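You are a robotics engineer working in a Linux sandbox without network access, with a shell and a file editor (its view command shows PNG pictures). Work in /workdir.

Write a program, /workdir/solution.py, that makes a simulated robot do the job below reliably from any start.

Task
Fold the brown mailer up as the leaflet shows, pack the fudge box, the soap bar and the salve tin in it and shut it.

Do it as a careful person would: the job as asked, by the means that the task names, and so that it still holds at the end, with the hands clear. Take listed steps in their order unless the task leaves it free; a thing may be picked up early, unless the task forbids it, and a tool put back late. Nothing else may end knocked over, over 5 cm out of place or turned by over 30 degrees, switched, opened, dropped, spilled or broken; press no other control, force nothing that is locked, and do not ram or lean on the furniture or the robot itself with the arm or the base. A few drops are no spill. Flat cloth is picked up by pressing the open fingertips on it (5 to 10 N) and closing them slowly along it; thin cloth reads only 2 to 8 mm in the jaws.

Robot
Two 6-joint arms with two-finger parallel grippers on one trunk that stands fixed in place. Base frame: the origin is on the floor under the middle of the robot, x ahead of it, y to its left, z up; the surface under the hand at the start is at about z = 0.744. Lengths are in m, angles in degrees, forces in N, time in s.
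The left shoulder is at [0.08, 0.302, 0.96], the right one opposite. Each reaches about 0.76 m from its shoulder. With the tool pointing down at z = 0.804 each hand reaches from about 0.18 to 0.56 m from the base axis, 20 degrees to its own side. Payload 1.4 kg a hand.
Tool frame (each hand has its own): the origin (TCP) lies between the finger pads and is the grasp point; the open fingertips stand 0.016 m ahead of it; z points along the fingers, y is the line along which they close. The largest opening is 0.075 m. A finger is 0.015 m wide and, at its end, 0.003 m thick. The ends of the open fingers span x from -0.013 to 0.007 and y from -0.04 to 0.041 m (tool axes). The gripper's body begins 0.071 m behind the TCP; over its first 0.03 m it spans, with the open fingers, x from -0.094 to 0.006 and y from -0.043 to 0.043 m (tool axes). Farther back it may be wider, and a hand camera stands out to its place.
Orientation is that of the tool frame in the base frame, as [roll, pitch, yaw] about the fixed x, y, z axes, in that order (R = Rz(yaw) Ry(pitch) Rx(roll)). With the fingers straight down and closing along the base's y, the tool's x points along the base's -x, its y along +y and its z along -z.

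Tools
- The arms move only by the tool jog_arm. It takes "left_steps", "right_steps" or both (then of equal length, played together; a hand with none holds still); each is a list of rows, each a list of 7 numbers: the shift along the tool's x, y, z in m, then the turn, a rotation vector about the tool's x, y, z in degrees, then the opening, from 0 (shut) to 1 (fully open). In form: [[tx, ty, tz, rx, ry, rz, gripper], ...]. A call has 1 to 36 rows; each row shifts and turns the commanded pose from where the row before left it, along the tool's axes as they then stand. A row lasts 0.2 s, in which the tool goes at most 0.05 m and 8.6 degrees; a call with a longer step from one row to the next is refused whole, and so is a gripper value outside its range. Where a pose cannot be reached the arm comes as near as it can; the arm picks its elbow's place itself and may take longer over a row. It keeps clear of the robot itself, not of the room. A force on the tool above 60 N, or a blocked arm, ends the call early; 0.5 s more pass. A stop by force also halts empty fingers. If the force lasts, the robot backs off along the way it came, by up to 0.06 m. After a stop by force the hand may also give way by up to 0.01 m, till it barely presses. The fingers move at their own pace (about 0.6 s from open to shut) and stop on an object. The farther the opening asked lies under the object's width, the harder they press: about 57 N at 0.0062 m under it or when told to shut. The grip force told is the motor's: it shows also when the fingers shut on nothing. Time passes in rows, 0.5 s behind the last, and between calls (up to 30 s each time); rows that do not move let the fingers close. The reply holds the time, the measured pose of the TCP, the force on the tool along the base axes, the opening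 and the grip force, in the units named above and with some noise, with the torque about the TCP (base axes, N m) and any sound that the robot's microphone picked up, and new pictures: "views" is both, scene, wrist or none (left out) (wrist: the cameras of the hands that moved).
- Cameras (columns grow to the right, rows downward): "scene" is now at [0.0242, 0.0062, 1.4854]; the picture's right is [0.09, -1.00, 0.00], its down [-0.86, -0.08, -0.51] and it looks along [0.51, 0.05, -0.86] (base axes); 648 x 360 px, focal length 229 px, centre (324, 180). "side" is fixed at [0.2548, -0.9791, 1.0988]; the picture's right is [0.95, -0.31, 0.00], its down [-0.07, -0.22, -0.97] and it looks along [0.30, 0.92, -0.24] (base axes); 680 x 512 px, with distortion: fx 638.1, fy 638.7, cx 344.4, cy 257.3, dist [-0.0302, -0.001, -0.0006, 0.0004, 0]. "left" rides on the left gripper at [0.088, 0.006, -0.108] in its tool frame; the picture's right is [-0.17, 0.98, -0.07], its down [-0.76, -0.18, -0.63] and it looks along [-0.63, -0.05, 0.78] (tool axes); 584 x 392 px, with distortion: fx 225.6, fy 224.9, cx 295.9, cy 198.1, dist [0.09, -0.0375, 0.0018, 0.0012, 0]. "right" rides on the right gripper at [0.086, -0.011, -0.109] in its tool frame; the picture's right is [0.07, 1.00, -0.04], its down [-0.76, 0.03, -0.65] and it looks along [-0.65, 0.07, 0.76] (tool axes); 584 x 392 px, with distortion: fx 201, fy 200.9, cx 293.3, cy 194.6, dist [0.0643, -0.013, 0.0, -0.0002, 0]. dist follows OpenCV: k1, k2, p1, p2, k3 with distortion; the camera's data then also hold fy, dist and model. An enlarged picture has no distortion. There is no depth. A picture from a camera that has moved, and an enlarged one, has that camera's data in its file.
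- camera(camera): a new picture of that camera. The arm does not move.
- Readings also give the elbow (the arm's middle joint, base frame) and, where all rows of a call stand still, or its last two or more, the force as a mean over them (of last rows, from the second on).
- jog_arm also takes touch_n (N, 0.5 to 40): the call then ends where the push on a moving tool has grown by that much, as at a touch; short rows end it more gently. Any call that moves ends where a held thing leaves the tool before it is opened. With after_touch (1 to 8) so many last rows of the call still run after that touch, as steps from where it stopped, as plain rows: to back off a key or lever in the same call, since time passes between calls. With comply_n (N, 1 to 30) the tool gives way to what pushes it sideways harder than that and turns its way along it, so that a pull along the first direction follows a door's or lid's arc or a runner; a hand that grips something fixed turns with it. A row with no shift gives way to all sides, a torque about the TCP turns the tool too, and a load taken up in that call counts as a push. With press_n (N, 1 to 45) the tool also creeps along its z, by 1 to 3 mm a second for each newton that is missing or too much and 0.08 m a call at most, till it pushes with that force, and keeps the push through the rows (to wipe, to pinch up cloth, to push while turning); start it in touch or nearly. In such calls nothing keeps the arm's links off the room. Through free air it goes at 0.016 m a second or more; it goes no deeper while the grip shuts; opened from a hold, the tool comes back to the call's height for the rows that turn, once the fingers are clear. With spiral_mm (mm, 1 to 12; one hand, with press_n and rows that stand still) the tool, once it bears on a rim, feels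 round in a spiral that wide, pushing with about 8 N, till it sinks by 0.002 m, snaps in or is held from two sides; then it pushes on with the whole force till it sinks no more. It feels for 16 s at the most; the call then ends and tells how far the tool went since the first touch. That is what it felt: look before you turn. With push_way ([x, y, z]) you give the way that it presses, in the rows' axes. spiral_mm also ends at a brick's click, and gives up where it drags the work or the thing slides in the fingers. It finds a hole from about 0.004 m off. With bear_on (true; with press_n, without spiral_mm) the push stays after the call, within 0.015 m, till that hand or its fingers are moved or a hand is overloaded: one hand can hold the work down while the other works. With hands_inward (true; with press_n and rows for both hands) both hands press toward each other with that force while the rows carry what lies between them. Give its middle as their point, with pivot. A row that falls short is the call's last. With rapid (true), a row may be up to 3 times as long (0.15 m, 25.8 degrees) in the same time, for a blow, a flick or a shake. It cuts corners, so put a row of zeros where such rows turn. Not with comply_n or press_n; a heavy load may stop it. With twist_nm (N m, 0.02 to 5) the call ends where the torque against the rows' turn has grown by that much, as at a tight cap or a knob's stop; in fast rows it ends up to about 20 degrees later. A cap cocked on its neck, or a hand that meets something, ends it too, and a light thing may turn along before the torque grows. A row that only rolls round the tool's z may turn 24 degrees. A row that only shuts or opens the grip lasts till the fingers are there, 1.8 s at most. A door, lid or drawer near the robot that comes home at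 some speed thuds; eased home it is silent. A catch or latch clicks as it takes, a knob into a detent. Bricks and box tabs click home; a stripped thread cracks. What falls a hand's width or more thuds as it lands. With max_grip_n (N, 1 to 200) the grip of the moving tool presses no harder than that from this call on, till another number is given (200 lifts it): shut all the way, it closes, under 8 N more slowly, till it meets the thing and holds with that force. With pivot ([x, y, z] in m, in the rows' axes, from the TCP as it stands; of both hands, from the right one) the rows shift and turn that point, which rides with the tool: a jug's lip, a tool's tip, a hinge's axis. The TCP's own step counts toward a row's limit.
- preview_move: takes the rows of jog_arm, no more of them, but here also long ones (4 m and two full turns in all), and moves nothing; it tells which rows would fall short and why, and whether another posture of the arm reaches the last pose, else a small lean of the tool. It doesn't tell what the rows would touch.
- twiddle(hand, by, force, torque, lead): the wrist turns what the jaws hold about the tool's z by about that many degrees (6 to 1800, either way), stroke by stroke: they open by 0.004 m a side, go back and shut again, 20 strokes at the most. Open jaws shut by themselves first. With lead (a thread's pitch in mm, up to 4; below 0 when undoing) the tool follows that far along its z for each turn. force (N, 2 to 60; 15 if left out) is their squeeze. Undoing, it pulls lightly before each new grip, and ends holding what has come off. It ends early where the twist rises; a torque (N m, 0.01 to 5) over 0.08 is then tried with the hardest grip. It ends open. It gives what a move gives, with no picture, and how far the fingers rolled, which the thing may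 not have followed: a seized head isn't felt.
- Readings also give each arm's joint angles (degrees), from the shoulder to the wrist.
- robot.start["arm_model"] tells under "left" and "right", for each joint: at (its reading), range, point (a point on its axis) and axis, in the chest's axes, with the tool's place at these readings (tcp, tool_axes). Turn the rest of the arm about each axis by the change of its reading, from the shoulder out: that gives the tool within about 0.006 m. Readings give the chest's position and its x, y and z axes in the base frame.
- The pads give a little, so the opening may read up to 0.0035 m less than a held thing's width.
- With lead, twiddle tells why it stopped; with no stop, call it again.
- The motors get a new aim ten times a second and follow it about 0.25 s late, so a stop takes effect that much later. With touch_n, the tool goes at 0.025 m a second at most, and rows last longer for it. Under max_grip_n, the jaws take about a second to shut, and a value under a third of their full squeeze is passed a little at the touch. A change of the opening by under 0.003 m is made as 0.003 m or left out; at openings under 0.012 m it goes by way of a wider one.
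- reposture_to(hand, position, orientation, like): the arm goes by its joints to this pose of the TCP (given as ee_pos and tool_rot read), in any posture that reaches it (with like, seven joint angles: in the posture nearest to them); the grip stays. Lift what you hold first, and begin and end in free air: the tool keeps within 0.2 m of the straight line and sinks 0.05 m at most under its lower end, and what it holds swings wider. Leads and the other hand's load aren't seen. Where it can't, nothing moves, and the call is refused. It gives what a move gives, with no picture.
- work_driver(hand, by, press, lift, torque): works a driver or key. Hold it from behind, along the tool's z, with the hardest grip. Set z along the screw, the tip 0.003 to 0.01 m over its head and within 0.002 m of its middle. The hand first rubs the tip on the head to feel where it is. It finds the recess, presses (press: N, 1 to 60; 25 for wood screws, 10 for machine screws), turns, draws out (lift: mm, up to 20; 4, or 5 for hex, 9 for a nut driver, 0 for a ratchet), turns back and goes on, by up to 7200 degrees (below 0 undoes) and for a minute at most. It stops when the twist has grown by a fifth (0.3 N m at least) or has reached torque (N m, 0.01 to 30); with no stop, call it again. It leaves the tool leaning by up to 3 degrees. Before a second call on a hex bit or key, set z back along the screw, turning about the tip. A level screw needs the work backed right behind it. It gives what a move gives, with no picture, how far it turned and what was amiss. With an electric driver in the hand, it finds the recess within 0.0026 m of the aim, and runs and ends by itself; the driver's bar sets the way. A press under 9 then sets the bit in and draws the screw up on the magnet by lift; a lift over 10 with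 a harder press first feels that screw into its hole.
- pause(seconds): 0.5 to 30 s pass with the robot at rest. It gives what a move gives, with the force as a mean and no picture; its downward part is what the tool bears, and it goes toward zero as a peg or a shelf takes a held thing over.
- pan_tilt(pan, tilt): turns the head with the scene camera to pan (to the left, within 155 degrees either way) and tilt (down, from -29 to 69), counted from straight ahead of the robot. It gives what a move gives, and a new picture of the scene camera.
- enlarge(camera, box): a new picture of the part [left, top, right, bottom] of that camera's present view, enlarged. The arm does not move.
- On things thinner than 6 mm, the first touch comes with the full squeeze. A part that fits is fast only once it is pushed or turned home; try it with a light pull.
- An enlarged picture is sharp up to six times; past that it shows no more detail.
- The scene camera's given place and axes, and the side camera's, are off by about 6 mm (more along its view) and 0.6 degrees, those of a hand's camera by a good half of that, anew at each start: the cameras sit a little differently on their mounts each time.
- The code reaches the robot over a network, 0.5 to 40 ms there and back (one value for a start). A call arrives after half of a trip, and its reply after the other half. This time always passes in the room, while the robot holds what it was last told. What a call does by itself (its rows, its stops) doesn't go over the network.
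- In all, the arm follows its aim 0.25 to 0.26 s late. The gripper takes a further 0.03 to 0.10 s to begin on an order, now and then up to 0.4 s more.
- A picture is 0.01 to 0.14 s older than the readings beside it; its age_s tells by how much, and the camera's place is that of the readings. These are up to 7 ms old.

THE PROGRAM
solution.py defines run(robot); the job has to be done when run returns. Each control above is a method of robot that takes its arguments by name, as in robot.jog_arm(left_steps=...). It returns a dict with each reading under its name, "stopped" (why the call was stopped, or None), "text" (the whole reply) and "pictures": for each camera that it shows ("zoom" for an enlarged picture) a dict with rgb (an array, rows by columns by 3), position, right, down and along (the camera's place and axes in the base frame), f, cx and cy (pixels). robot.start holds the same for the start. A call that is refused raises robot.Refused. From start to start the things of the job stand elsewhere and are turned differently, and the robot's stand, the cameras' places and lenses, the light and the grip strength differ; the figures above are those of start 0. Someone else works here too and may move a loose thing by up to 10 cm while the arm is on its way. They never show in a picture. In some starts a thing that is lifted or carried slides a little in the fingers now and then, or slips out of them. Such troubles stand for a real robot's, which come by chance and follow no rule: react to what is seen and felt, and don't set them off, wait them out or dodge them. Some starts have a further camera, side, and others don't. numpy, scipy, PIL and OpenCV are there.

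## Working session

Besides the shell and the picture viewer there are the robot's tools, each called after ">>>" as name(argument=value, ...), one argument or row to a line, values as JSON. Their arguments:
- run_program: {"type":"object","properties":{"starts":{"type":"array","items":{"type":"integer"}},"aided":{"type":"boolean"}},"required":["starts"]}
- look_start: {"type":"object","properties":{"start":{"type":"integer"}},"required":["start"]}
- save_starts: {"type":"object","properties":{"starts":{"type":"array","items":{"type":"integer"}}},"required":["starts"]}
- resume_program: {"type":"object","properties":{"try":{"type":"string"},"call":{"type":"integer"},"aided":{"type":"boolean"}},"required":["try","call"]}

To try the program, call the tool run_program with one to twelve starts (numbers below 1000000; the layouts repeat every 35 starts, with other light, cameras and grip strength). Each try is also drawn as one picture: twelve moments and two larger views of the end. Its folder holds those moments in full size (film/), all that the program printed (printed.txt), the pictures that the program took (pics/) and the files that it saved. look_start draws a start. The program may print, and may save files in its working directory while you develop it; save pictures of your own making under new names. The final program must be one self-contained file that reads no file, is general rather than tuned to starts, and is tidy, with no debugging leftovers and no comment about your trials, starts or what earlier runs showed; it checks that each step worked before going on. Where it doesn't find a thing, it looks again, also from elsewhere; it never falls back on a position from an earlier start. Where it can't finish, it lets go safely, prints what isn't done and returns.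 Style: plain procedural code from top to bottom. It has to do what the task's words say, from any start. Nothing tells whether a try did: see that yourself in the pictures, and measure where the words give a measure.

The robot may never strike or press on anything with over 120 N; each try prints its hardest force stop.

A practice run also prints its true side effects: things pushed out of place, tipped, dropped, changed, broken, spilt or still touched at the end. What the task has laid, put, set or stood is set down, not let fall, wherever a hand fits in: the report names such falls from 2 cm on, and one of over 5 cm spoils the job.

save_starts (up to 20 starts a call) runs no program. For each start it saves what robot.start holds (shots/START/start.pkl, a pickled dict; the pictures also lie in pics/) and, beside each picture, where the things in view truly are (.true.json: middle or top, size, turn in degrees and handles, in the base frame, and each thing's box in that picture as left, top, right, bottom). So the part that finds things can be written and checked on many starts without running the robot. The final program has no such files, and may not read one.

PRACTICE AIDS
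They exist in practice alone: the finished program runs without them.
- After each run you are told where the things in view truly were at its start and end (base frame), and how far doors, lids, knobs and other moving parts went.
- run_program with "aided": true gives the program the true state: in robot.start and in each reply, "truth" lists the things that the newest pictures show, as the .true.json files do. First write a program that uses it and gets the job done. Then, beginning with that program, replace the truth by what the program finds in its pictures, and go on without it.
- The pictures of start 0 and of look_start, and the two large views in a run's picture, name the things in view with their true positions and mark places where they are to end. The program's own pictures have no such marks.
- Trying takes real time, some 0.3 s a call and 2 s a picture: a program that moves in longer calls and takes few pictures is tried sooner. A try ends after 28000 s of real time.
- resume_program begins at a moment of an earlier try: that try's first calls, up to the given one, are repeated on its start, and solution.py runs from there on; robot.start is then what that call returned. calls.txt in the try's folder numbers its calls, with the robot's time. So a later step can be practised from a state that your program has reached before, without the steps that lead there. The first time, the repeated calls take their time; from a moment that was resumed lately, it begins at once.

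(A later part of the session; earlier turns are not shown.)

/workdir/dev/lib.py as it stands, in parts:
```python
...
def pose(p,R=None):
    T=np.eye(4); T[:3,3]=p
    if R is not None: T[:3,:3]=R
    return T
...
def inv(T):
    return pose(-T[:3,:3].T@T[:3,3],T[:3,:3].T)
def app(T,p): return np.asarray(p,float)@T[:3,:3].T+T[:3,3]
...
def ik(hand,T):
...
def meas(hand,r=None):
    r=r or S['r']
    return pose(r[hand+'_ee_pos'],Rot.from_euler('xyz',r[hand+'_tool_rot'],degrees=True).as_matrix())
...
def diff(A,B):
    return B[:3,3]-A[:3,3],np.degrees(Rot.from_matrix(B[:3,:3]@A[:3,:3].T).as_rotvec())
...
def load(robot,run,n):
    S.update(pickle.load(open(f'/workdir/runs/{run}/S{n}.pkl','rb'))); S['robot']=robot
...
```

View /workdir/pics/m.png

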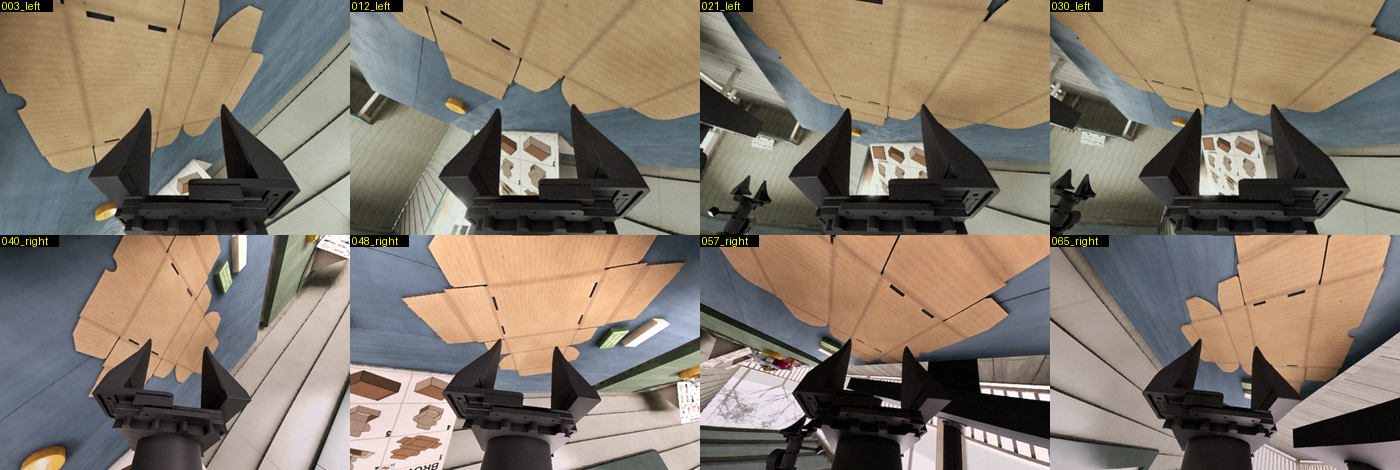

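```bash
cd /workdir && ls && cat dev/lib.py && cat solution.py && ls runs
```

```text
dev
pics
runs
shots
solution.py
start0
import numpy as np, cv2, pickle, time
from scipy.spatial.transform import Rotation as Rot
np.set_printoptions(precision=4,suppress=True,linewidth=170)
HANDS=('left','right')
SIDE={'left':1.0,'right':-1.0}
S={}
def unit(v):
    v=np.asarray(v,float); return v/np.linalg.norm(v)
def pose(p,R=None):
    T=np.eye(4); T[:3,3]=p
    if R is not None: T[:3,:3]=R
    return T
def rot(axis,deg): return Rot.from_rotvec(unit(axis)*np.radians(deg)).as_matrix()
X,Y,Z=np.eye(3)
def inv(T):
    return pose(-T[:3,:3].T@T[:3,3],T[:3,:3].T)
def app(T,p): return np.asarray(p,float)@T[:3,:3].T+T[:3,3]
def about(p,axis,deg):
    R=rot(axis,deg); p=np.asarray(p,float); return pose(p-R@p,R)
def frame(z,x=None,y=None):
    z=unit(z)
    if x is None: x=np.cross(y,z)
    x=unit(np.asarray(x,float)-z*(z@np.asarray(x,float))); return np.c_[x,np.cross(z,x),z]
def wrap(a): return (a+180)%360-180
LO=np.array([-148,-88,2,-88,2,-118.]);HI=np.array([173,118,175,88,178,118.])
def ik(hand,T):
    s=SIDE[hand]; x,z=T[:3,0],T[:3,2]
    W=T[:3,3]-0.1663*z-0.044*x-np.array([0.06,0.3*s,0.96])
    az=np.arctan2(W[1],W[0]); e=np.array([np.cos(az),np.sin(az),0]); n=np.cross(Z,e)
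    d=unit(z-n*(n@z)); P=W-0.074*d-0.02*e
    r,h=P@e,P[2]; L=np.hypot(r,h); a,b=0.264,np.hypot(0.245,0.06)
    c=(L*L-a*a-b*b)/(2*a*b)
    if abs(c)>1: return None
    bend=np.arccos(c)
    q2=np.degrees(np.arctan2(r,h)-np.arctan2(b*np.sin(bend),a+b*np.cos(bend)))
    q3=np.degrees(bend+np.arctan2(0.06,0.245))
    q4=wrap(np.degrees(np.arctan2(d@e,d[2]))-q2-q3)
    q5=90-s*np.degrees(np.arcsin(n@z))*-1
    a5=np.cross(d,n)
    x0=-a5; q6=np.degrees(np.arctan2(np.cross(x0,x)@z,x0@x))*-s
    return np.array([-s*np.degrees(az),q2,q3,q4,q5,q6])
def fk(hand,q,links=False):
    s=SIDE[hand]
    T1=pose([0.06,0.3*s,0.96],rot(Z,-s*q[0]))
    T2=T1@pose([0.02,0,0],rot(Y,q[1]))
    T3=T2@pose([0,0,0.264],rot(Y,q[2]-90))
    T4=T3@pose([0.245,0,0.06],rot(Y,q[3]-90))
    T5=T4@pose([0,0,-0.074],rot(X,s*(q[4]-90)))
    T6=T5@pose([0,0,0],rot(Z,s*q[5]))
    T=T6@pose([-0.044,0,-0.1663],np.diag([-1.,1,-1]))
    return [T1,T2,T3,T4,T5,T6,T] if links else T
def margin(hand,T):
    q=ik(hand,T)
    if q is None: return -99
    return min((q-LO).min(),(HI-q).min(),q[2]-20)
def meas(hand,r=None):
    r=r or S['r']
    return pose(r[hand+'_ee_pos'],Rot.from_euler('xyz',r[hand+'_tool_rot'],degrees=True).as_matrix())
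def joints(hand,r=None):
    r=r or S['r']; return np.delete(np.array(r[hand+'_joint angles']),2)
def diff(A,B):
    return B[:3,3]-A[:3,3],np.degrees(Rot.from_matrix(B[:3,:3]@A[:3,:3].T).as_rotvec())
def blend(A,B,u):
    d,w=diff(A,B); return pose(A[:3,3]+u*d,Rot.from_rotvec(np.radians(w)*u).as_matrix()@A[:3,:3])
def begin(robot):
    S['robot']=robot; S['r']=robot.start; S['n']=0
    S['cmd']={h:meas(h) for h in HANDS}; S['grip']={h:min(1,robot.start[h+'_opening']/0.075) for h in HANDS}
def call(name,**kw):
    r=getattr(S['robot'],name)(**kw); S['n']+=1
    if 'left_ee_pos' in r: S['r']=r
    return r
def play(paths,**kw):
    """paths: hand -> list of (pose, grip)"""
    n=max(len(p) for p in paths.values())
    for h in paths: paths[h]=list(paths[h])+[paths[h][-1]]*(n-len(paths[h]))
    for i in range(0,n,36):
        args={}
        for h,p in paths.items():
            rows=[]
            for T,g in p[i:i+36]:
                D=inv(S['cmd'][h])@T
                rows.append([float(v) for v in (*D[:3,3],*np.degrees(Rot.from_matrix(D[:3,:3]).as_rotvec()),g)])
                S['cmd'][h]=T; S['grip'][h]=g
            args[h+'_steps']=rows
        r=call('jog_arm',**args,**kw)
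        odd=[l for l in r['text'].split('\n') if not l.startswith(('t:','left_','right_','chest','head','left joints','right joints'))]
        if odd: print(S['n'],'NOTE',odd)
        if r['stopped'] or 'out of reach' in r['text']:
            print('stopped:',r['stopped'])
            for h in paths: S['cmd'][h]=meas(h)
            break
    return r
def line(A,B,g,step=0.03,turn=8.0):
    d,w=diff(A,B); n=int(max(1,np.ceil(np.linalg.norm(d)/step),np.ceil(np.linalg.norm(w)/turn)))
    return [(blend(A,B,(i+1)/n),g) for i in range(n)]
def go(hand,Ts,g=None,step=0.03,turn=8.0,rest=0,**kw):
    if not isinstance(Ts,list): Ts=[Ts]
    g=S['grip'][hand] if g is None else g
    p=[];A=S['cmd'][hand]
    for T in Ts: p+=line(A,T,g,step,turn); A=T
    return play({hand:p+[p[-1]]*rest},**kw)
def show(hand,tag=''):
    d,w=diff(S['cmd'][hand],meas(hand)); r=S['r']
    print(f"{S['n']} {tag} {hand} pos {np.round(meas(hand)[:3,3]*1000,1)} err {np.round(d*1000,1)} {np.round(w,1)} F {r[hand+'_force']} open {r[hand+'_opening']}")
def project(pic,P):
    Q=(np.asarray(P,float)-pic['position'])@np.c_[pic['right'],pic['down'],pic['along']]
    x,y=Q[...,0]/Q[...,2],Q[...,1]/Q[...,2]
    if pic.get('dist') is not None:
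        k1,k2,p1,p2,k3=pic['dist']; r=x*x+y*y; k=1+r*(k1+r*(k2+r*k3))
        x,y=x*k+2*p1*x*y+p2*(r+2*x*x),y*k+p1*(r+2*y*y)+2*p2*x*y
    return np.stack([pic['f']*x+pic['cx'],pic.get('fy',pic['f'])*y+pic['cy']],-1)
def zoom(cam,P,half):
    pic=S['cams'][cam]; u=project(pic,P); h,w=pic['rgb'].shape[:2]
    k=max(pic['f']*half/np.linalg.norm(np.asarray(P)-pic['position']),h/12); kx=k*w/h
    cx=np.clip(u[0],kx,w-kx); cy=np.clip(u[1],k,h-k)
    return call('enlarge',camera=cam,box=[int(round(v)) for v in (cx-kx,cy-k,cx+kx,cy+k)])
def truth(r=None,tag='',quiet=False):
    r=r or call('camera',camera='scene')
    T={t['name'].replace('brown mailer ','').replace('brown mailer','base'):t for t in r.get('truth',[])}
    S.setdefault('truth',{}).update(T)
    if not quiet:
        b=T.get('base')
        print(S['n'],tag,f"t={S['r']['t']}",(b['centre'],b['yaw'],b['tilt']) if b else '',{''.join(w[0] for w in k.split()):v['now'] for k,v in T.items() if abs(v.get('now',0))>0.4})
    return T
def true_mailer():
    b=S['truth']['base']; return pose([*b['centre'][:2],b['foot_top_z'][0]],rot(Z,b['yaw']))
def at(p,R,tip=(0,0,0.016)):
    return pose(np.asarray(p,float)-R@np.asarray(tip,float),R)
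def mm(*v): return np.array(v,float)/1000
def save():
    pickle.dump({k:v for k,v in S.items() if k not in('robot',)},open(f"S{S['n']}.pkl",'wb')); print('saved at',S['n'])
def load(robot,run,n):
    S.update(pickle.load(open(f'/workdir/runs/{run}/S{n}.pkl','rb'))); S['robot']=robot
KP=np.array([80,80,80,10,10,10.])
def jac(hand,q,tip=(0,0,0)):
    T=fk(hand,q)@pose(tip); J=np.zeros((6,6))
    for i in range(6):
        d,w=diff(T,fk(hand,q+np.eye(6)[i]*0.01)@pose(tip)); J[:,i]=np.r_[d/np.radians(0.01),w/0.01]
    return J
def loaded(hand,T,F,tip=(0,0,0.016)):
    q=ik(hand,T)
    return fk(hand,q+np.degrees(jac(hand,q,tip)[:3].T@np.asarray(F,float)/KP))
def torques(hand):
    q=joints(hand); r=S['r']
    w=np.r_[r.get(hand+'_mean force',r[hand+'_force']),r[hand+'_moment']]
    print('   dq',np.round(q-ik(hand,S['cmd'][hand]),1),'tau',np.round(jac(hand,q).T@w,2))
def jpath(hand,A,B,g,step=0.045,turn=8.0):
    qa,qb=ik(hand,A),ik(hand,B)
    Ts=[fk(hand,qa+(qb-qa)*u) for u in np.linspace(0,1,11)]
    n=int(np.ceil(10*max(max(np.linalg.norm(diff(a,b)[0])/step,np.linalg.norm(diff(a,b)[1])/turn) for a,b in zip(Ts,Ts[1:]))))
    return [(fk(hand,qa+(qb-qa)*(i+1)/max(n,1)),g) for i in range(max(n,1))]
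PARK=[-65,5,85,75,90,0]
import sys; sys.path.insert(0,'/workdir/dev')
from lib import *
def run(robot):
    t0=time.time()
    begin(robot); S['cams']=robot.start['pictures']; truth(robot.start); M=true_mailer()
    play({h:jpath(h,S['cmd'][h],fk(h,PARK),1) for h in HANDS})
    D=[('scene',None,zoom('scene',app(M,mm(0,70,0)),0.26))]
    rng=np.random.default_rng(1)
    for h in HANDS:
        for i in range(24):
            while True:
                z=unit([rng.uniform(-0.5,1),-SIDE[h]*rng.uniform(-0.5,1.2),-1]); a=rng.uniform(0,6.28)
                T=at([rng.uniform(0.3,0.5),SIDE[h]*rng.uniform(-0.05,0.2),rng.uniform(0.80,0.88)],frame(z,x=[np.cos(a),np.sin(a),0]))
                c=app(T,[0.1,0,-0.11]); d=T[:3,:3]@unit([-0.3,0,0.9])
                if margin(h,T)<8 or c[2]<0.86 or c[0]<0.22 or d[2]>-0.5 or app(T,[-0.044,0,-0.16])[0]<0.25: continue
                g=app(inv(M),c+d*(M[2,3]-c[2])/d[2])
                if np.hypot(g[0],g[1]-0.06)<0.12 and np.abs(ik(h,T)-ik(h,S['cmd'][h]))[3:].max()<70: break
            r=play({h:jpath(h,S['cmd'][h],T,1)+[(T,1)]*3},views='wrist')
            D.append((h,T,r))
        play({h:jpath(h,S['cmd'][h],fk(h,PARK),1)})
    pickle.dump((M,D),open('D.pkl','wb')); print(time.time()-t0)
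002_start1
004_start0
005_start0
006_start0
007_start0
008_start0
009_start0
010_start8
011_start8
012_start8
013_start8
014_start8
015_start8
016_start8
017_start8
018_start14
018_start26
```

View /workdir/start0/pics/000_scene.png

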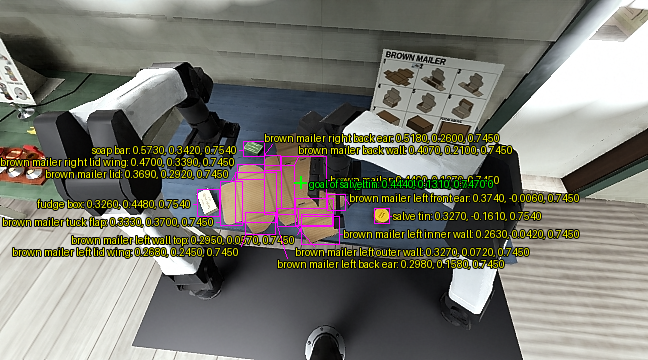

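```bash
cd /workdir && ls pics | head -50; ls runs/004_start0/pics runs/002_start1/pics | head -30; cat dev/v.sh dev/tr.py dev/mont.py
```

```text
m.png
runs/002_start1/pics:
000_left.json
000_left.png
000_right.json
000_right.png
000_scene.json
000_scene.png
000_side.json
000_side.png

runs/004_start0/pics:
000_left.json
000_left.png
000_right.json
000_right.png
000_scene.json
000_scene.png
000_side.json
000_side.png
003_scene.json
003_scene.png
004_zoom.json
004_zoom.png
005_zoom.json
005_zoom.png
006_zoom.json
006_zoom.png
007_zoom.json
007_zoom.png
008_zoom.json
#!/bin/bash
# v.sh cols scale [grep] [sed range] [run]
R=${5:-$(ls -d /workdir/runs/* | tail -1)}
rm -f /workdir/pics/m.png
python3 /workdir/dev/mont.py /workdir/pics/m.png $1 $2 $(ls $R/pics/*.png | grep -v /000_ | grep -E "${3:-.}" | sed -n "${4:-p}")
import json,glob,pickle
def truth(s):
    T={}
    for f in sorted(glob.glob(f'/workdir/shots/{s}/pics/*.true.json')):
        for t in json.load(open(f))['things']:
            T[t['name']]=t
    return T
import sys
from PIL import Image, ImageDraw
def mont(files,out,cols=2,scale=1.0):
    ims=[Image.open(f).convert('RGB') for f in files]
    ims=[m.resize((int(m.width*scale),int(m.height*scale)),Image.LANCZOS) for m in ims]
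    w=max(m.width for m in ims);h=max(m.height for m in ims)
    rows=(len(ims)+cols-1)//cols
    W=Image.new('RGB',(w*cols,h*rows))
    for i,m in enumerate(ims):
        d=ImageDraw.Draw(m); n=files[i].split('/')[-1].rsplit('.',1)[0]; d.rectangle([0,0,6*len(n)+4,11],fill=(0,0,0)); d.text((2,0),n,fill=(255,255,0))
        W.paste(m,((i%cols)*w,(i//cols)*h))
    W.save(out)
if __name__=='__main__':
    mont(sys.argv[4:],sys.argv[1],int(sys.argv[2]),float(sys.argv[3]))
```

```bash
cd /workdir && dev/v.sh 3 0.8 zoom 1,6p runs/004_start0
```

```text
(no output)
```

View /workdir/pics/m.png

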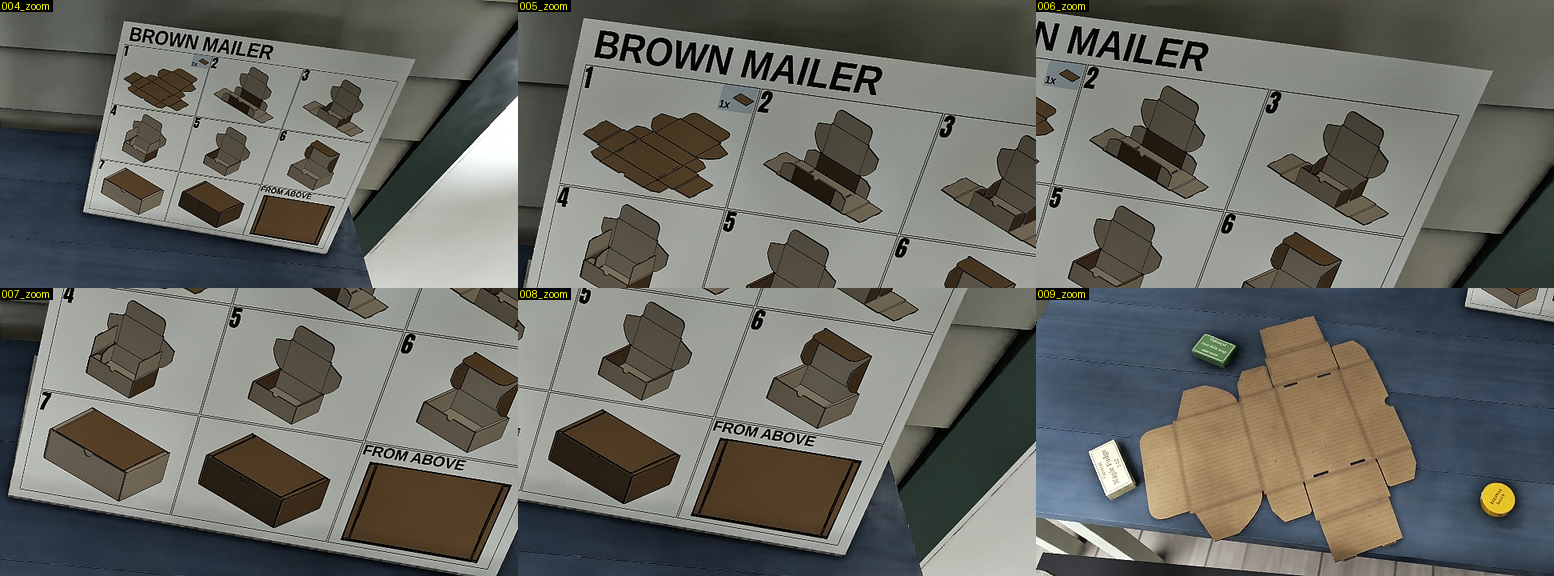

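```bash
cd /workdir && cat > dev/model.py <<'EOF'
from lib import *
def arc(cx,cy,r,a0,a1,n=5): return [(cx+r*np.cos(a),cy+r*np.sin(a)) for a in np.radians(np.linspace(a0,a1,n))]
HALF=[(0,-113.1)]+arc(0,-123.6,10.5,90,0,4)[1:]+[(95.3,-123.6),(95.3,-121.7),(125,-119.5),(150,-106),(150,-66.3),(146,-62.3),(146,-60.3),(163.3,-60.3),(163.3,-56),(170.2,-55.7),(233,-53),(233,-41.5),(236,-41.5),(236,-20.5),(233,-20.5),
 (233,20.5),(236,20.5),(236,41.5),(233,41.5),(233,53),(170.2,55.7),(163.3,56),(163.3,60.3),(146,60.3),(146,62.3),(150,66.3),(150,106),(125,119.5),(95.3,121.7),(95.3,124),(87.3,124),(87.3,126.5),(95,128),(105,132),(115,139),(125,149),(135,162),(143,175),(143,211.5),(87.3,231.3),(87.3,238.6),(82.5,238.6)]+arc(60.5,274.7,22,0,90,5)
OUT=np.array(HALF+[(-x,y) for x,y in HALF[::-1]])/1000
def samples(poly,step=0.005,minlen=0.006):
    P=[];N=[]
    for a,b in zip(poly,poly[1:]):
        L=np.linalg.norm(b-a)
        if L<minlen: continue
        n=max(1,int(L/step)); t=(b-a)/L
        for i in range(n): P.append(a+(b-a)*(i+0.5)/n); N.append([t[1],-t[0],0])
    return np.c_[P,np.zeros(len(P))],np.array(N)
FP,FN=samples(OUT)
def chroma(pic):
    a=pic['rgb'].astype(np.float32); return a
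def look(img,uv):
    return cv2.remap(img,uv[...,0].astype(np.float32),uv[...,1].astype(np.float32),cv2.INTER_LINEAR,borderMode=cv2.BORDER_CONSTANT,borderValue=0)
def campose(pic): return pose(pic['position'],np.c_[pic['right'],pic['down'],pic['along']])
def lens(pic,Q):
    x,y=Q[...,0]/Q[...,2],Q[...,1]/Q[...,2]
    if pic.get('dist') is not None:
        k1,k2,p1,p2,k3=pic['dist']; r=np.minimum(x*x+y*y,4); k=1+r*(k1+r*(k2+r*k3))
        x,y=x*k+2*p1*x*y+p2*(r+2*x*x),y*k+p1*(r+2*y*y)+2*p2*x*y
    return np.stack([pic['f']*x+pic['cx'],pic.get('fy',pic['f'])*y+pic['cy']],-1)
def twist(v): return pose(v[:3],Rot.from_rotvec(v[3:]).as_matrix())
def flat_edges(pic,CM,reach):
    """CM: mailer->camera. returns 3D pts (mailer frame), image normals, found image points"""
    eye=inv(CM)[:3,3]; P=FP.copy(); P[:,2]=np.where(((eye-P)*FN).sum(1)>0,0,0.003)
    Q=app(CM,P); ok=(Q[:,2]>0.03)&(np.hypot(Q[:,0],Q[:,1])<1.35*Q[:,2]); P,N,Q=P[ok],FN[ok],Q[ok]
    u=lens(pic,Q); t=lens(pic,app(CM,P+1e-4*np.cross(Z,N)))-u; n=np.c_[t[:,1],-t[:,0]]; n/=np.linalg.norm(n,axis=1)[:,None]
    n*=np.sign(((lens(pic,app(CM,P+1e-4*N))-u)*n).sum(1))[:,None]
    s=np.arange(-reach-4,reach+4.01,0.5); uv=u[:,None]+s[None,:,None]*n[:,None]
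    c=look(pic['rgb'].astype(np.float32),uv); w=(c[...,0]-c[...,2])/(c[...,0]+c[...,2]+10)
    k=8; cs=np.cumsum(np.c_[np.zeros(len(w)),w],1); m=(cs[:,k:]-cs[:,:-k])/k
    a,b=m[:,:-k],m[:,k:]; sc=np.where((a>0.1)&(b<-0.04),a-b,0); j=sc.argmax(1); i=np.arange(len(j)); ok=sc[i,j]>0
    d=c[...,0]-c[...,2]; idx=j[:,None]+np.arange(2*k); seg=d[i[:,None],idx]; hi,lo=seg[:,:3].mean(1),seg[:,-3:].mean(1)
    fr=np.clip((seg[:,3:-3]-lo[:,None])/np.maximum(hi-lo,1)[:,None],0,1).sum(1)
    off=s[j+3]-0.25+0.5*fr
    return P[ok],n[ok],(u+off[:,None]*n)[ok]
from scipy.optimize import least_squares
def fit_cam(pic,CM,reaches=(40,25,12,6,3,3)):
    for r in reaches:
        P,n,u=flat_edges(pic,CM,r)
        if len(P)<20: return None
        f=lambda v: ((lens(pic,app(twist(v)@CM,P))-u)*n).sum(1)
        s=least_squares(f,np.zeros(6),loss='soft_l1',f_scale=max(0.4,r/10),x_scale=[.01]*3+[.05]*3); CM=twist(s.x)@CM
    return CM,(P,n,u),s.fun
EOF
cat > dev/cal1.py <<'EOF'
import sys; sys.path.insert(0,'/workdir/dev')
from model import *
for run in ('018_start14','018_start26'):
    M,D=pickle.load(open(f'runs/{run}/D.pkl','rb')); out=[]
    for h,Tc,r in D:
        pic=r['pictures']['zoom' if h=='scene' else h]
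        C=campose(pic); res=fit_cam(pic,inv(C)@M)
        if res is None: print(h,'none'); continue
        CM,E,f=res; Ct=M@inv(CM)
        if h=='scene': print(h,diff(C,Ct),len(f),np.median(abs(f))); out.append((h,None,None,pic,CM,E)); continue
        T=meas(h,r); Tt=Ct@inv(C)@T
        d,w=diff(T,Tt); dq=ik(h,Tt)-ik(h,T) if ik(h,Tt) is not None else 0
        print(h[0],len(f),f'{np.median(abs(f)):.2f}',np.round(d*1000,1),np.round(w,1),'dq',np.round(dq,1))
        out.append((h,Tc,{k:v for k,v in r.items() if k!='pictures'},pic,CM,E))
    pickle.dump((M,out),open(f'runs/{run}/E.pkl','wb'))
EOF
python3 dev/cal1.py
```

```text
scene (array([-0.0045,  0.0112, -0.0062]), array([-0.7939,  0.5075, -0.5243])) 261 0.1376719176606625
l 109 0.17 [0.6 9.6 3.4] [ 0.9 -0.6  0.2] dq [-0.7 -1.3  0.8  1.1  0.8 -1.1]
l 161 0.11 [-1.4  3.3  5.5] [ 0.8 -0.1 -0.3] dq [ 0.1 -0.9  0.2  1.   0.6 -0.4]
l 142 0.12 [-2.9  9.   2.2] [ 0.9  0.  -0.4] dq [-0.9 -1.4  0.4  1.9 -0.1 -1.6]
l 104 0.23 [1.  6.7 4.3] [ 0.1 -0.2 -0.6] dq [-1.1 -0.1 -1.3  3.2  0.3 -2.6]
l 94 0.10 [-5.4  4.5  2.6] [ 0.3  0.6 -0.3] dq [-0.8 -1.3  0.5  2.1 -0.5 -1.3]
l 120 0.13 [-1.9  7.5  4.1] [ 1.   0.  -0.3] dq [-0.4 -1.2  0.7  1.   0.3 -1. ]
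l 113 0.11 [-1.6  6.3  4.8] [ 0.1  0.2 -0.4] dq [-1.  -0.5 -0.7  2.6 -0.1 -1.8]
l 93 0.17 [1.  6.1 6.8] [-0.3 -0.1 -0.5] dq [-0.8 -0.  -1.4  2.  -0.  -1.5]
l 116 0.17 [-1.3  4.3  6.6] [ 0.6  0.5 -0.3] dq [-0.5 -0.7 -0.9  2.3  0.3 -0.8]
l 127 0.09 [-0.2  3.3  6.8] [ 0.9  0.3 -0.2] dq [-0.1 -0.3 -1.   1.9  0.5 -0.4]
l 133 0.13 [ 0.8 -0.4  6.5] [ 0.6  0.2 -0.4] dq [ 0.1  0.5 -2.2  2.2  0.4 -0.2]
l 151 0.13 [2.5 6.8 4.6] [ 0.4 -0.1 -0.5] dq [-0.8  0.1 -1.4  2.   0.4 -1.4]
l 166 0.13 [-0.7  6.3  5.1] [ 1.2  0.2 -0.3] dq [-0.3 -0.5 -0.5  1.9  0.6 -0.7]
l 90 0.18 [-1.2  2.4  6.3] [ 0.7  0.7 -0.1] dq [-0.1 -0.  -1.6  2.4  0.4 -0.3]
l 131 0.12 [-4.1  4.1  4.6] [ 0.8  0.4 -0.4] dq [ 0.  -1.2 -0.2  2.1  0.3 -0.4]
l 126 0.23 [1.2 5.9 5.1] [ 1.   0.5 -0.5] dq [-0.5  0.4 -2.2  2.9  0.5 -1. ]
l 91 0.14 [-2.9  4.4  6.2] [-0.1  0.4 -0.8] dq [-0.7 -0.7 -0.5  2.1 -0.2 -1.6]
l 154 0.09 [-0.2  1.4  5.1] [ 1.   0.1 -0.1] dq [ 0.1  0.5 -1.8  2.2  0.5  0.1]
l 120 0.13 [-4.2  7.3  4.5] [ 1.   0.1 -0.7] dq [-0.4 -1.8  0.7  1.7  0.3 -1.3]
l 128 0.15 [-5.1  3.8  5.5] [ 0.6  0.3 -0.5] dq [-0.2 -1.8  0.3  2.   0.1 -0.8]
l 148 0.11 [-5.2  5.1  4.4] [ 0.4  0.1 -0.1] dq [-0.7 -1.6  0.4  1.6 -0.1 -0.9]
l 122 0.09 [-1.7  8.8  3.8] [0.4 0.1 0.1] dq [-1.2 -1.   0.   2.2 -0.1 -1.6]
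l 116 0.25 [2.7 7.8 3.5] [ 0.8 -0.1 -0.4] dq [-0.6  0.5 -2.   2.3  0.6 -1.2]
l 122 0.12 [5.  3.1 4.5] [ 0.3 -0.1 -0.3] dq [-0.5  1.  -2.8  2.2  0.3 -0.9]
r 193 0.14 [ 3.2 -5.6 -5. ] [0.1 2.2 3. ] dq [-1.   4.2 -5.1  6.4 -1.4 -5.1]
r 173 0.13 [  3.9 -16.7 -10.9] [-3.2  3.5  4.4] dq [-2.1  3.6 -4.   5.5 -1.9 -6.2]
r 135 0.19 [  5.6 -14.4 -11.6] [-2.5  3.5  4.3] dq [-2.1  4.  -4.2  5.8 -1.9 -6.3]
r 166 0.18 [ 4.2 -5.6 -9.4] [-0.6  3.1  3.8] dq [-1.4  4.9 -6.2  7.2 -1.4 -5.8]
r 91 0.13 [  9.9  -7.9 -19.5] [-3.6  1.8  3.7] dq [-3.4  5.  -4.   5.5 -3.2 -7.2]
r 123 0.17 [ 14.7 -10.8 -18.2] [-5.8  3.4  4. ] dq [-3.7  3.7 -3.1  3.7 -3.4 -7.3]
r 67 0.12 [  6.8  -9.8 -16.5] [-2.8  2.3  4.3] dq [-2.9  4.3 -3.8  6.  -2.5 -7.3]
r 131 0.17 [  9.   -5.6 -12.6] [-1.   2.5  4.2] dq [-2.8  6.5 -5.4  6.3 -2.4 -8. ]
r 185 0.17 [  5.5 -11.1 -14.6] [-2.9  4.2  4. ] dq [-2.1  4.  -4.3  5.4 -1.8 -5.8]
r 91 0.14 [  5.8  -6.2 -15.3] [-2.8  2.2  4.1] dq [-2.5  5.2 -3.3  4.6 -2.  -7. ]
r 107 0.17 [ 11.6  -8.4 -22.4] [-5.6  2.3  3.9] dq [-2.9  3.6 -3.4  5.  -2.9 -6.4]
r 98 0.12 [ 3.2 -9.5 -9.5] [-1.3  2.9  3.7] dq [-1.6  4.7 -6.6  7.8 -1.1 -5.9]
r 79 0.20 [  6.4 -13.1 -12.5] [-2.4  2.9  3.7] dq [-2.5  3.8 -3.5  5.8 -1.5 -6.5]
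r 127 0.19 [ 14.  -18.1 -12.9] [-4.6  3.6  4.4] dq [-3.7  3.1 -2.3  4.  -2.5 -7.8]
r 169 0.15 [  3.4 -14.5  -7.7] [-2.7  4.7  4.3] dq [-1.9  3.9 -4.6  5.6 -1.8 -6. ]
r 165 0.17 [ 1.7 -6.4 -8.7] [-0.6  2.3  3.5] dq [-0.9  4.6 -6.5  7.3 -1.6 -5.1]
r 153 0.14 [  5.1   0.8 -15.9] [-0.9  1.4  3.2] dq [-0.2  5.4 -4.2  3.  -1.5 -4.1]
r 138 0.15 [ 5.1 -4.2 -9.8] [-0.2  1.8  2.9] dq [-1.2  4.2 -5.3  6.2 -1.7 -5. ]
r 154 0.18 [ 3.5 -7.2 -4.5] [0.5 1.9 2.2] dq [-1.2  4.5 -7.   7.3 -1.2 -4.7]
r 166 0.15 [ 3.6 -1.  -0.9] [1.8 2.  2.5] dq [-0.3  5.3 -8.1  7.1 -1.5 -4.2]
r 162 0.15 [  2.9 -15.6  -6.8] [-2.2  5.   4. ] dq [-1.9  4.8 -6.6  6.7 -1.7 -5.8]
r 145 0.14 [  6.2 -16.3 -18.3] [-5.2  4.2  4. ] dq [-3.2  3.5 -2.1  1.8 -3.  -7.5]
r 110 0.18 [  1.6  -6.7 -18. ] [-3.   2.8  4.2] dq [-1.8  4.1 -4.2  4.9 -1.7 -5.9]
r 93 0.16 [  0.5 -13.  -14.4] [-3.4  5.   3.8] dq [-2.2  3.6 -3.6  4.  -1.5 -6.2]
scene (array([ 0.0046,  0.0025, -0.0016]), array([ 0.1707, -0.1647, -0.3952])) 301 0.125191419022793
l 159 0.10 [ 0.1  7.1 -4.5] [0.6 0.4 2.2] dq [-0.8  0.9 -0.2  0.7  0.4  1.5]
l 141 0.18 [ 0.   1.1 -3.1] [1.6 2.6 2. ] dq [-0.1  1.7 -2.1  2.6  0.6  2.1]
l 143 0.11 [-2.4  4.8 -5.6] [0.6 1.5 2.6] dq [-0.4  1.4 -1.3  2.   0.4  2.2]
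l 126 0.12 [-4.   2.5 -4.6] [2.  3.3 1.5] dq [ 0.1  2.1 -2.9  3.2  1.1  2. ]
l 95 0.11 [-1.6  3.9 -2.6] [2.2 1.9 2.3] dq [-0.2  1.7 -2.1  2.3  1.   2.3]
l 92 0.12 [-2.1  5.3 -3.6] [2.3 2.  2.1] dq [-0.3  2.1 -2.9  3.1  0.9  1.9]
l 121 0.13 [-3.8  2.7 -6.4] [1.3 3.  2.1] dq [-0.   1.7 -1.9  2.8  0.8  2. ]
l 199 0.12 [-0.9  7.7 -9.2] [0.1 1.9 2.3] dq [-1.4  1.6  0.1  0.1 -0.1  1.3]
l 141 0.10 [-0.8  5.9 -7.6] [0.7 2.  2.4] dq [-0.6  1.4 -1.   1.9  0.3  1.9]
l 117 0.10 [ 0.9 -2.5 -1.8] [-0.1  3.5  1.6] dq [ 0.4  1.3 -1.7  2.2  0.4  2.6]
l 157 0.10 [-3.   2.3 -6.7] [-0.2  2.9  2.2] dq [-0.3  1.4 -1.3  2.1  0.3  2.1]
l 123 0.18 [ 1.3  2.1 -1.8] [1.9 1.8 2.3] dq [-0.3  1.7 -2.1  2.2  0.7  2.3]
l 131 0.08 [-4.   1.9 -5. ] [1.3 3.2 1.8] dq [ 0.1  1.6 -1.6  2.4  0.9  2. ]
l 186 0.12 [-2.7 -0.4 -3.1] [0.5 3.7 1.4] dq [ 0.2  1.6 -1.7  2.4  0.7  2. ]
l 163 0.12 [ 0.5  1.7 -2.3] [1.4 2.8 2.1] dq [-0.3  1.6 -1.8  2.2  0.6  2.2]
l 118 0.10 [-0.9  4.  -2.2] [2.3 2.  2. ] dq [-0.3  1.9 -2.5  2.5  1.   2.1]
l 169 0.21 [-2.4  6.3 -3.5] [1.9 1.7 2.1] dq [-0.2  1.8 -2.1  2.5  1.   1.9]
l 95 0.12 [ 2.9  7.9 -1.3] [ 1.8 -0.4  1.9] dq [-0.8  1.2 -1.1  1.6  1.1  1.6]
l 155 0.08 [-4.6  1.4 -5. ] [0.8 3.4 2.1] dq [ 0.1  1.5 -1.6  2.4  0.9  2.3]
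l 138 0.14 [-3.4  6.4 -4.7] [1.7 2.7 2.2] dq [-0.4  1.4 -1.3  2.2  1.1  1.9]
l 136 0.14 [ 1.6  9.4 -7.4] [0.7 0.8 2.3] dq [-1.   1.1 -0.   0.6  0.5  1.4]
l 128 0.19 [-1.3  8.2 -4.9] [1.5 0.1 2.4] dq [-0.4  0.9 -0.2  1.2  1.   2.1]
l 150 0.11 [-2.2  7.1 -4.6] [1.8 2.  2.1] dq [-0.5  1.4 -0.8  1.5  1.1  1.5]
l 159 0.11 [-2.6  4.7 -4.4] [1.3 2.5 2.4] dq [-0.4  1.4 -1.1  2.   0.7  2. ]
r 198 0.12 [-0.8 -8.4  1.5] [-0.   1.3  0.7] dq [-1.3  0.1 -0.7  2.9 -1.4 -1.9]
r 164 0.07 [-2.4 -8.1  2.7] [0.5 1.4 0.4] dq [-1.   0.1 -0.6  2.2 -1.2 -1.3]
r 154 0.08 [ 0.6 -8.1  3.2] [0.1 1.8 0.3] dq [-1.1  1.3 -3.   3.6 -1.1 -1.3]
r 122 0.07 [-1.3 -6.7 -1.7] [-0.9  2.2  0.3] dq [-0.9  0.7 -1.1  2.3 -1.1 -1.1]
r 181 0.14 [ 1.1 -8.1  4. ] [0.5 1.4 0.4] dq [-1.2  0.5 -1.6  3.6 -1.4 -1.7]
r 120 0.11 [-2.7 -7.9 -5.4] [-1.   1.4  1.2] dq [-1.2 -0.   0.1  1.6 -1.7 -1.7]
r 185 0.10 [ -1.2 -10.3  -0.7] [-0.8  1.7  0.5] dq [-1.1 -0.  -0.   2.  -1.1 -1.4]
r 194 0.15 [  0.6 -10.7  -1.6] [-0.3  1.7  0.6] dq [-1.5  0.1  0.   1.7 -1.4 -1.8]
r 154 0.08 [ 2.8 -9.6 -5. ] [-0.7  1.2  1.2] dq [-2.7  0.4 -0.4  2.5 -2.7 -3. ]
r 139 0.10 [  4.8 -10.9  -2.9] [-0.5  1.4  0.7] dq [-2.5  0.5 -0.7  2.6 -2.  -2.8]
r 124 0.10 [ 2.2 -9.6 -5.6] [-0.9  1.1  1.2] dq [-1.8  0.3 -0.3  2.4 -2.1 -2.4]
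r 149 0.12 [  4.  -10.9  -6.4] [-1.4  1.3  1.1] dq [-2.  -0.1  0.4  1.4 -2.2 -2.2]
r 115 0.10 [ 4.5 -9.3 -0.6] [0.1 1.6 0.4] dq [-1.6  1.2 -2.1  3.1 -1.2 -2.2]
r 127 0.11 [  5.4 -10.6  -2. ] [-0.5  1.6  0.4] dq [-2.1  0.7 -0.9  2.5 -1.3 -2.4]
r 198 0.14 [  2.2 -10.2  -2. ] [-0.3  1.9  0.6] dq [-1.5  0.2 -0.3  1.7 -1.5 -1.9]
r 139 0.14 [  4.6 -10.   -4.1] [-1.1  1.9  0.8] dq [-2.1  0.  -0.1  1.7 -2.  -2.4]
r 143 0.09 [ 3.8 -7.9 -0.1] [0.5 1.4 0.3] dq [-1.7  1.2 -1.6  2.9 -1.3 -2.4]
r 133 0.10 [ 5.3 -9.9 -2.7] [-0.8  1.6  0.6] dq [-2.1  0.8 -1.1  2.8 -1.5 -2.4]
r 171 0.12 [-0.1 -9.7 -4. ] [-0.6  2.   0.8] dq [-1.2 -0.1  0.6  1.2 -1.6 -1.6]
r 187 0.08 [-2.6 -8.6  1.3] [0.4 1.4 0.5] dq [-1.1  0.  -0.2  2.  -1.3 -1.5]
r 160 0.09 [-3.1 -7.2  2. ] [0.4 1.3 0.7] dq [-1.  -0.  -0.5  2.5 -1.4 -1.5]
r 182 0.08 [ -1.1 -10.6   0.4] [0.3 1.2 0.4] dq [-1.6  0.  -0.2  2.3 -1.5 -1.8]
r 170 0.10 [-5.2 -7.  -1.4] [-0.2  1.2  0.9] dq [-1.1 -0.4  0.3  2.1 -1.6 -1.6]
r 150 0.09 [-3.4 -7.  -4.8] [-1.2  2.   0.9] dq [-0.7  0.2 -0.   1.6 -1.2 -1.3]
```

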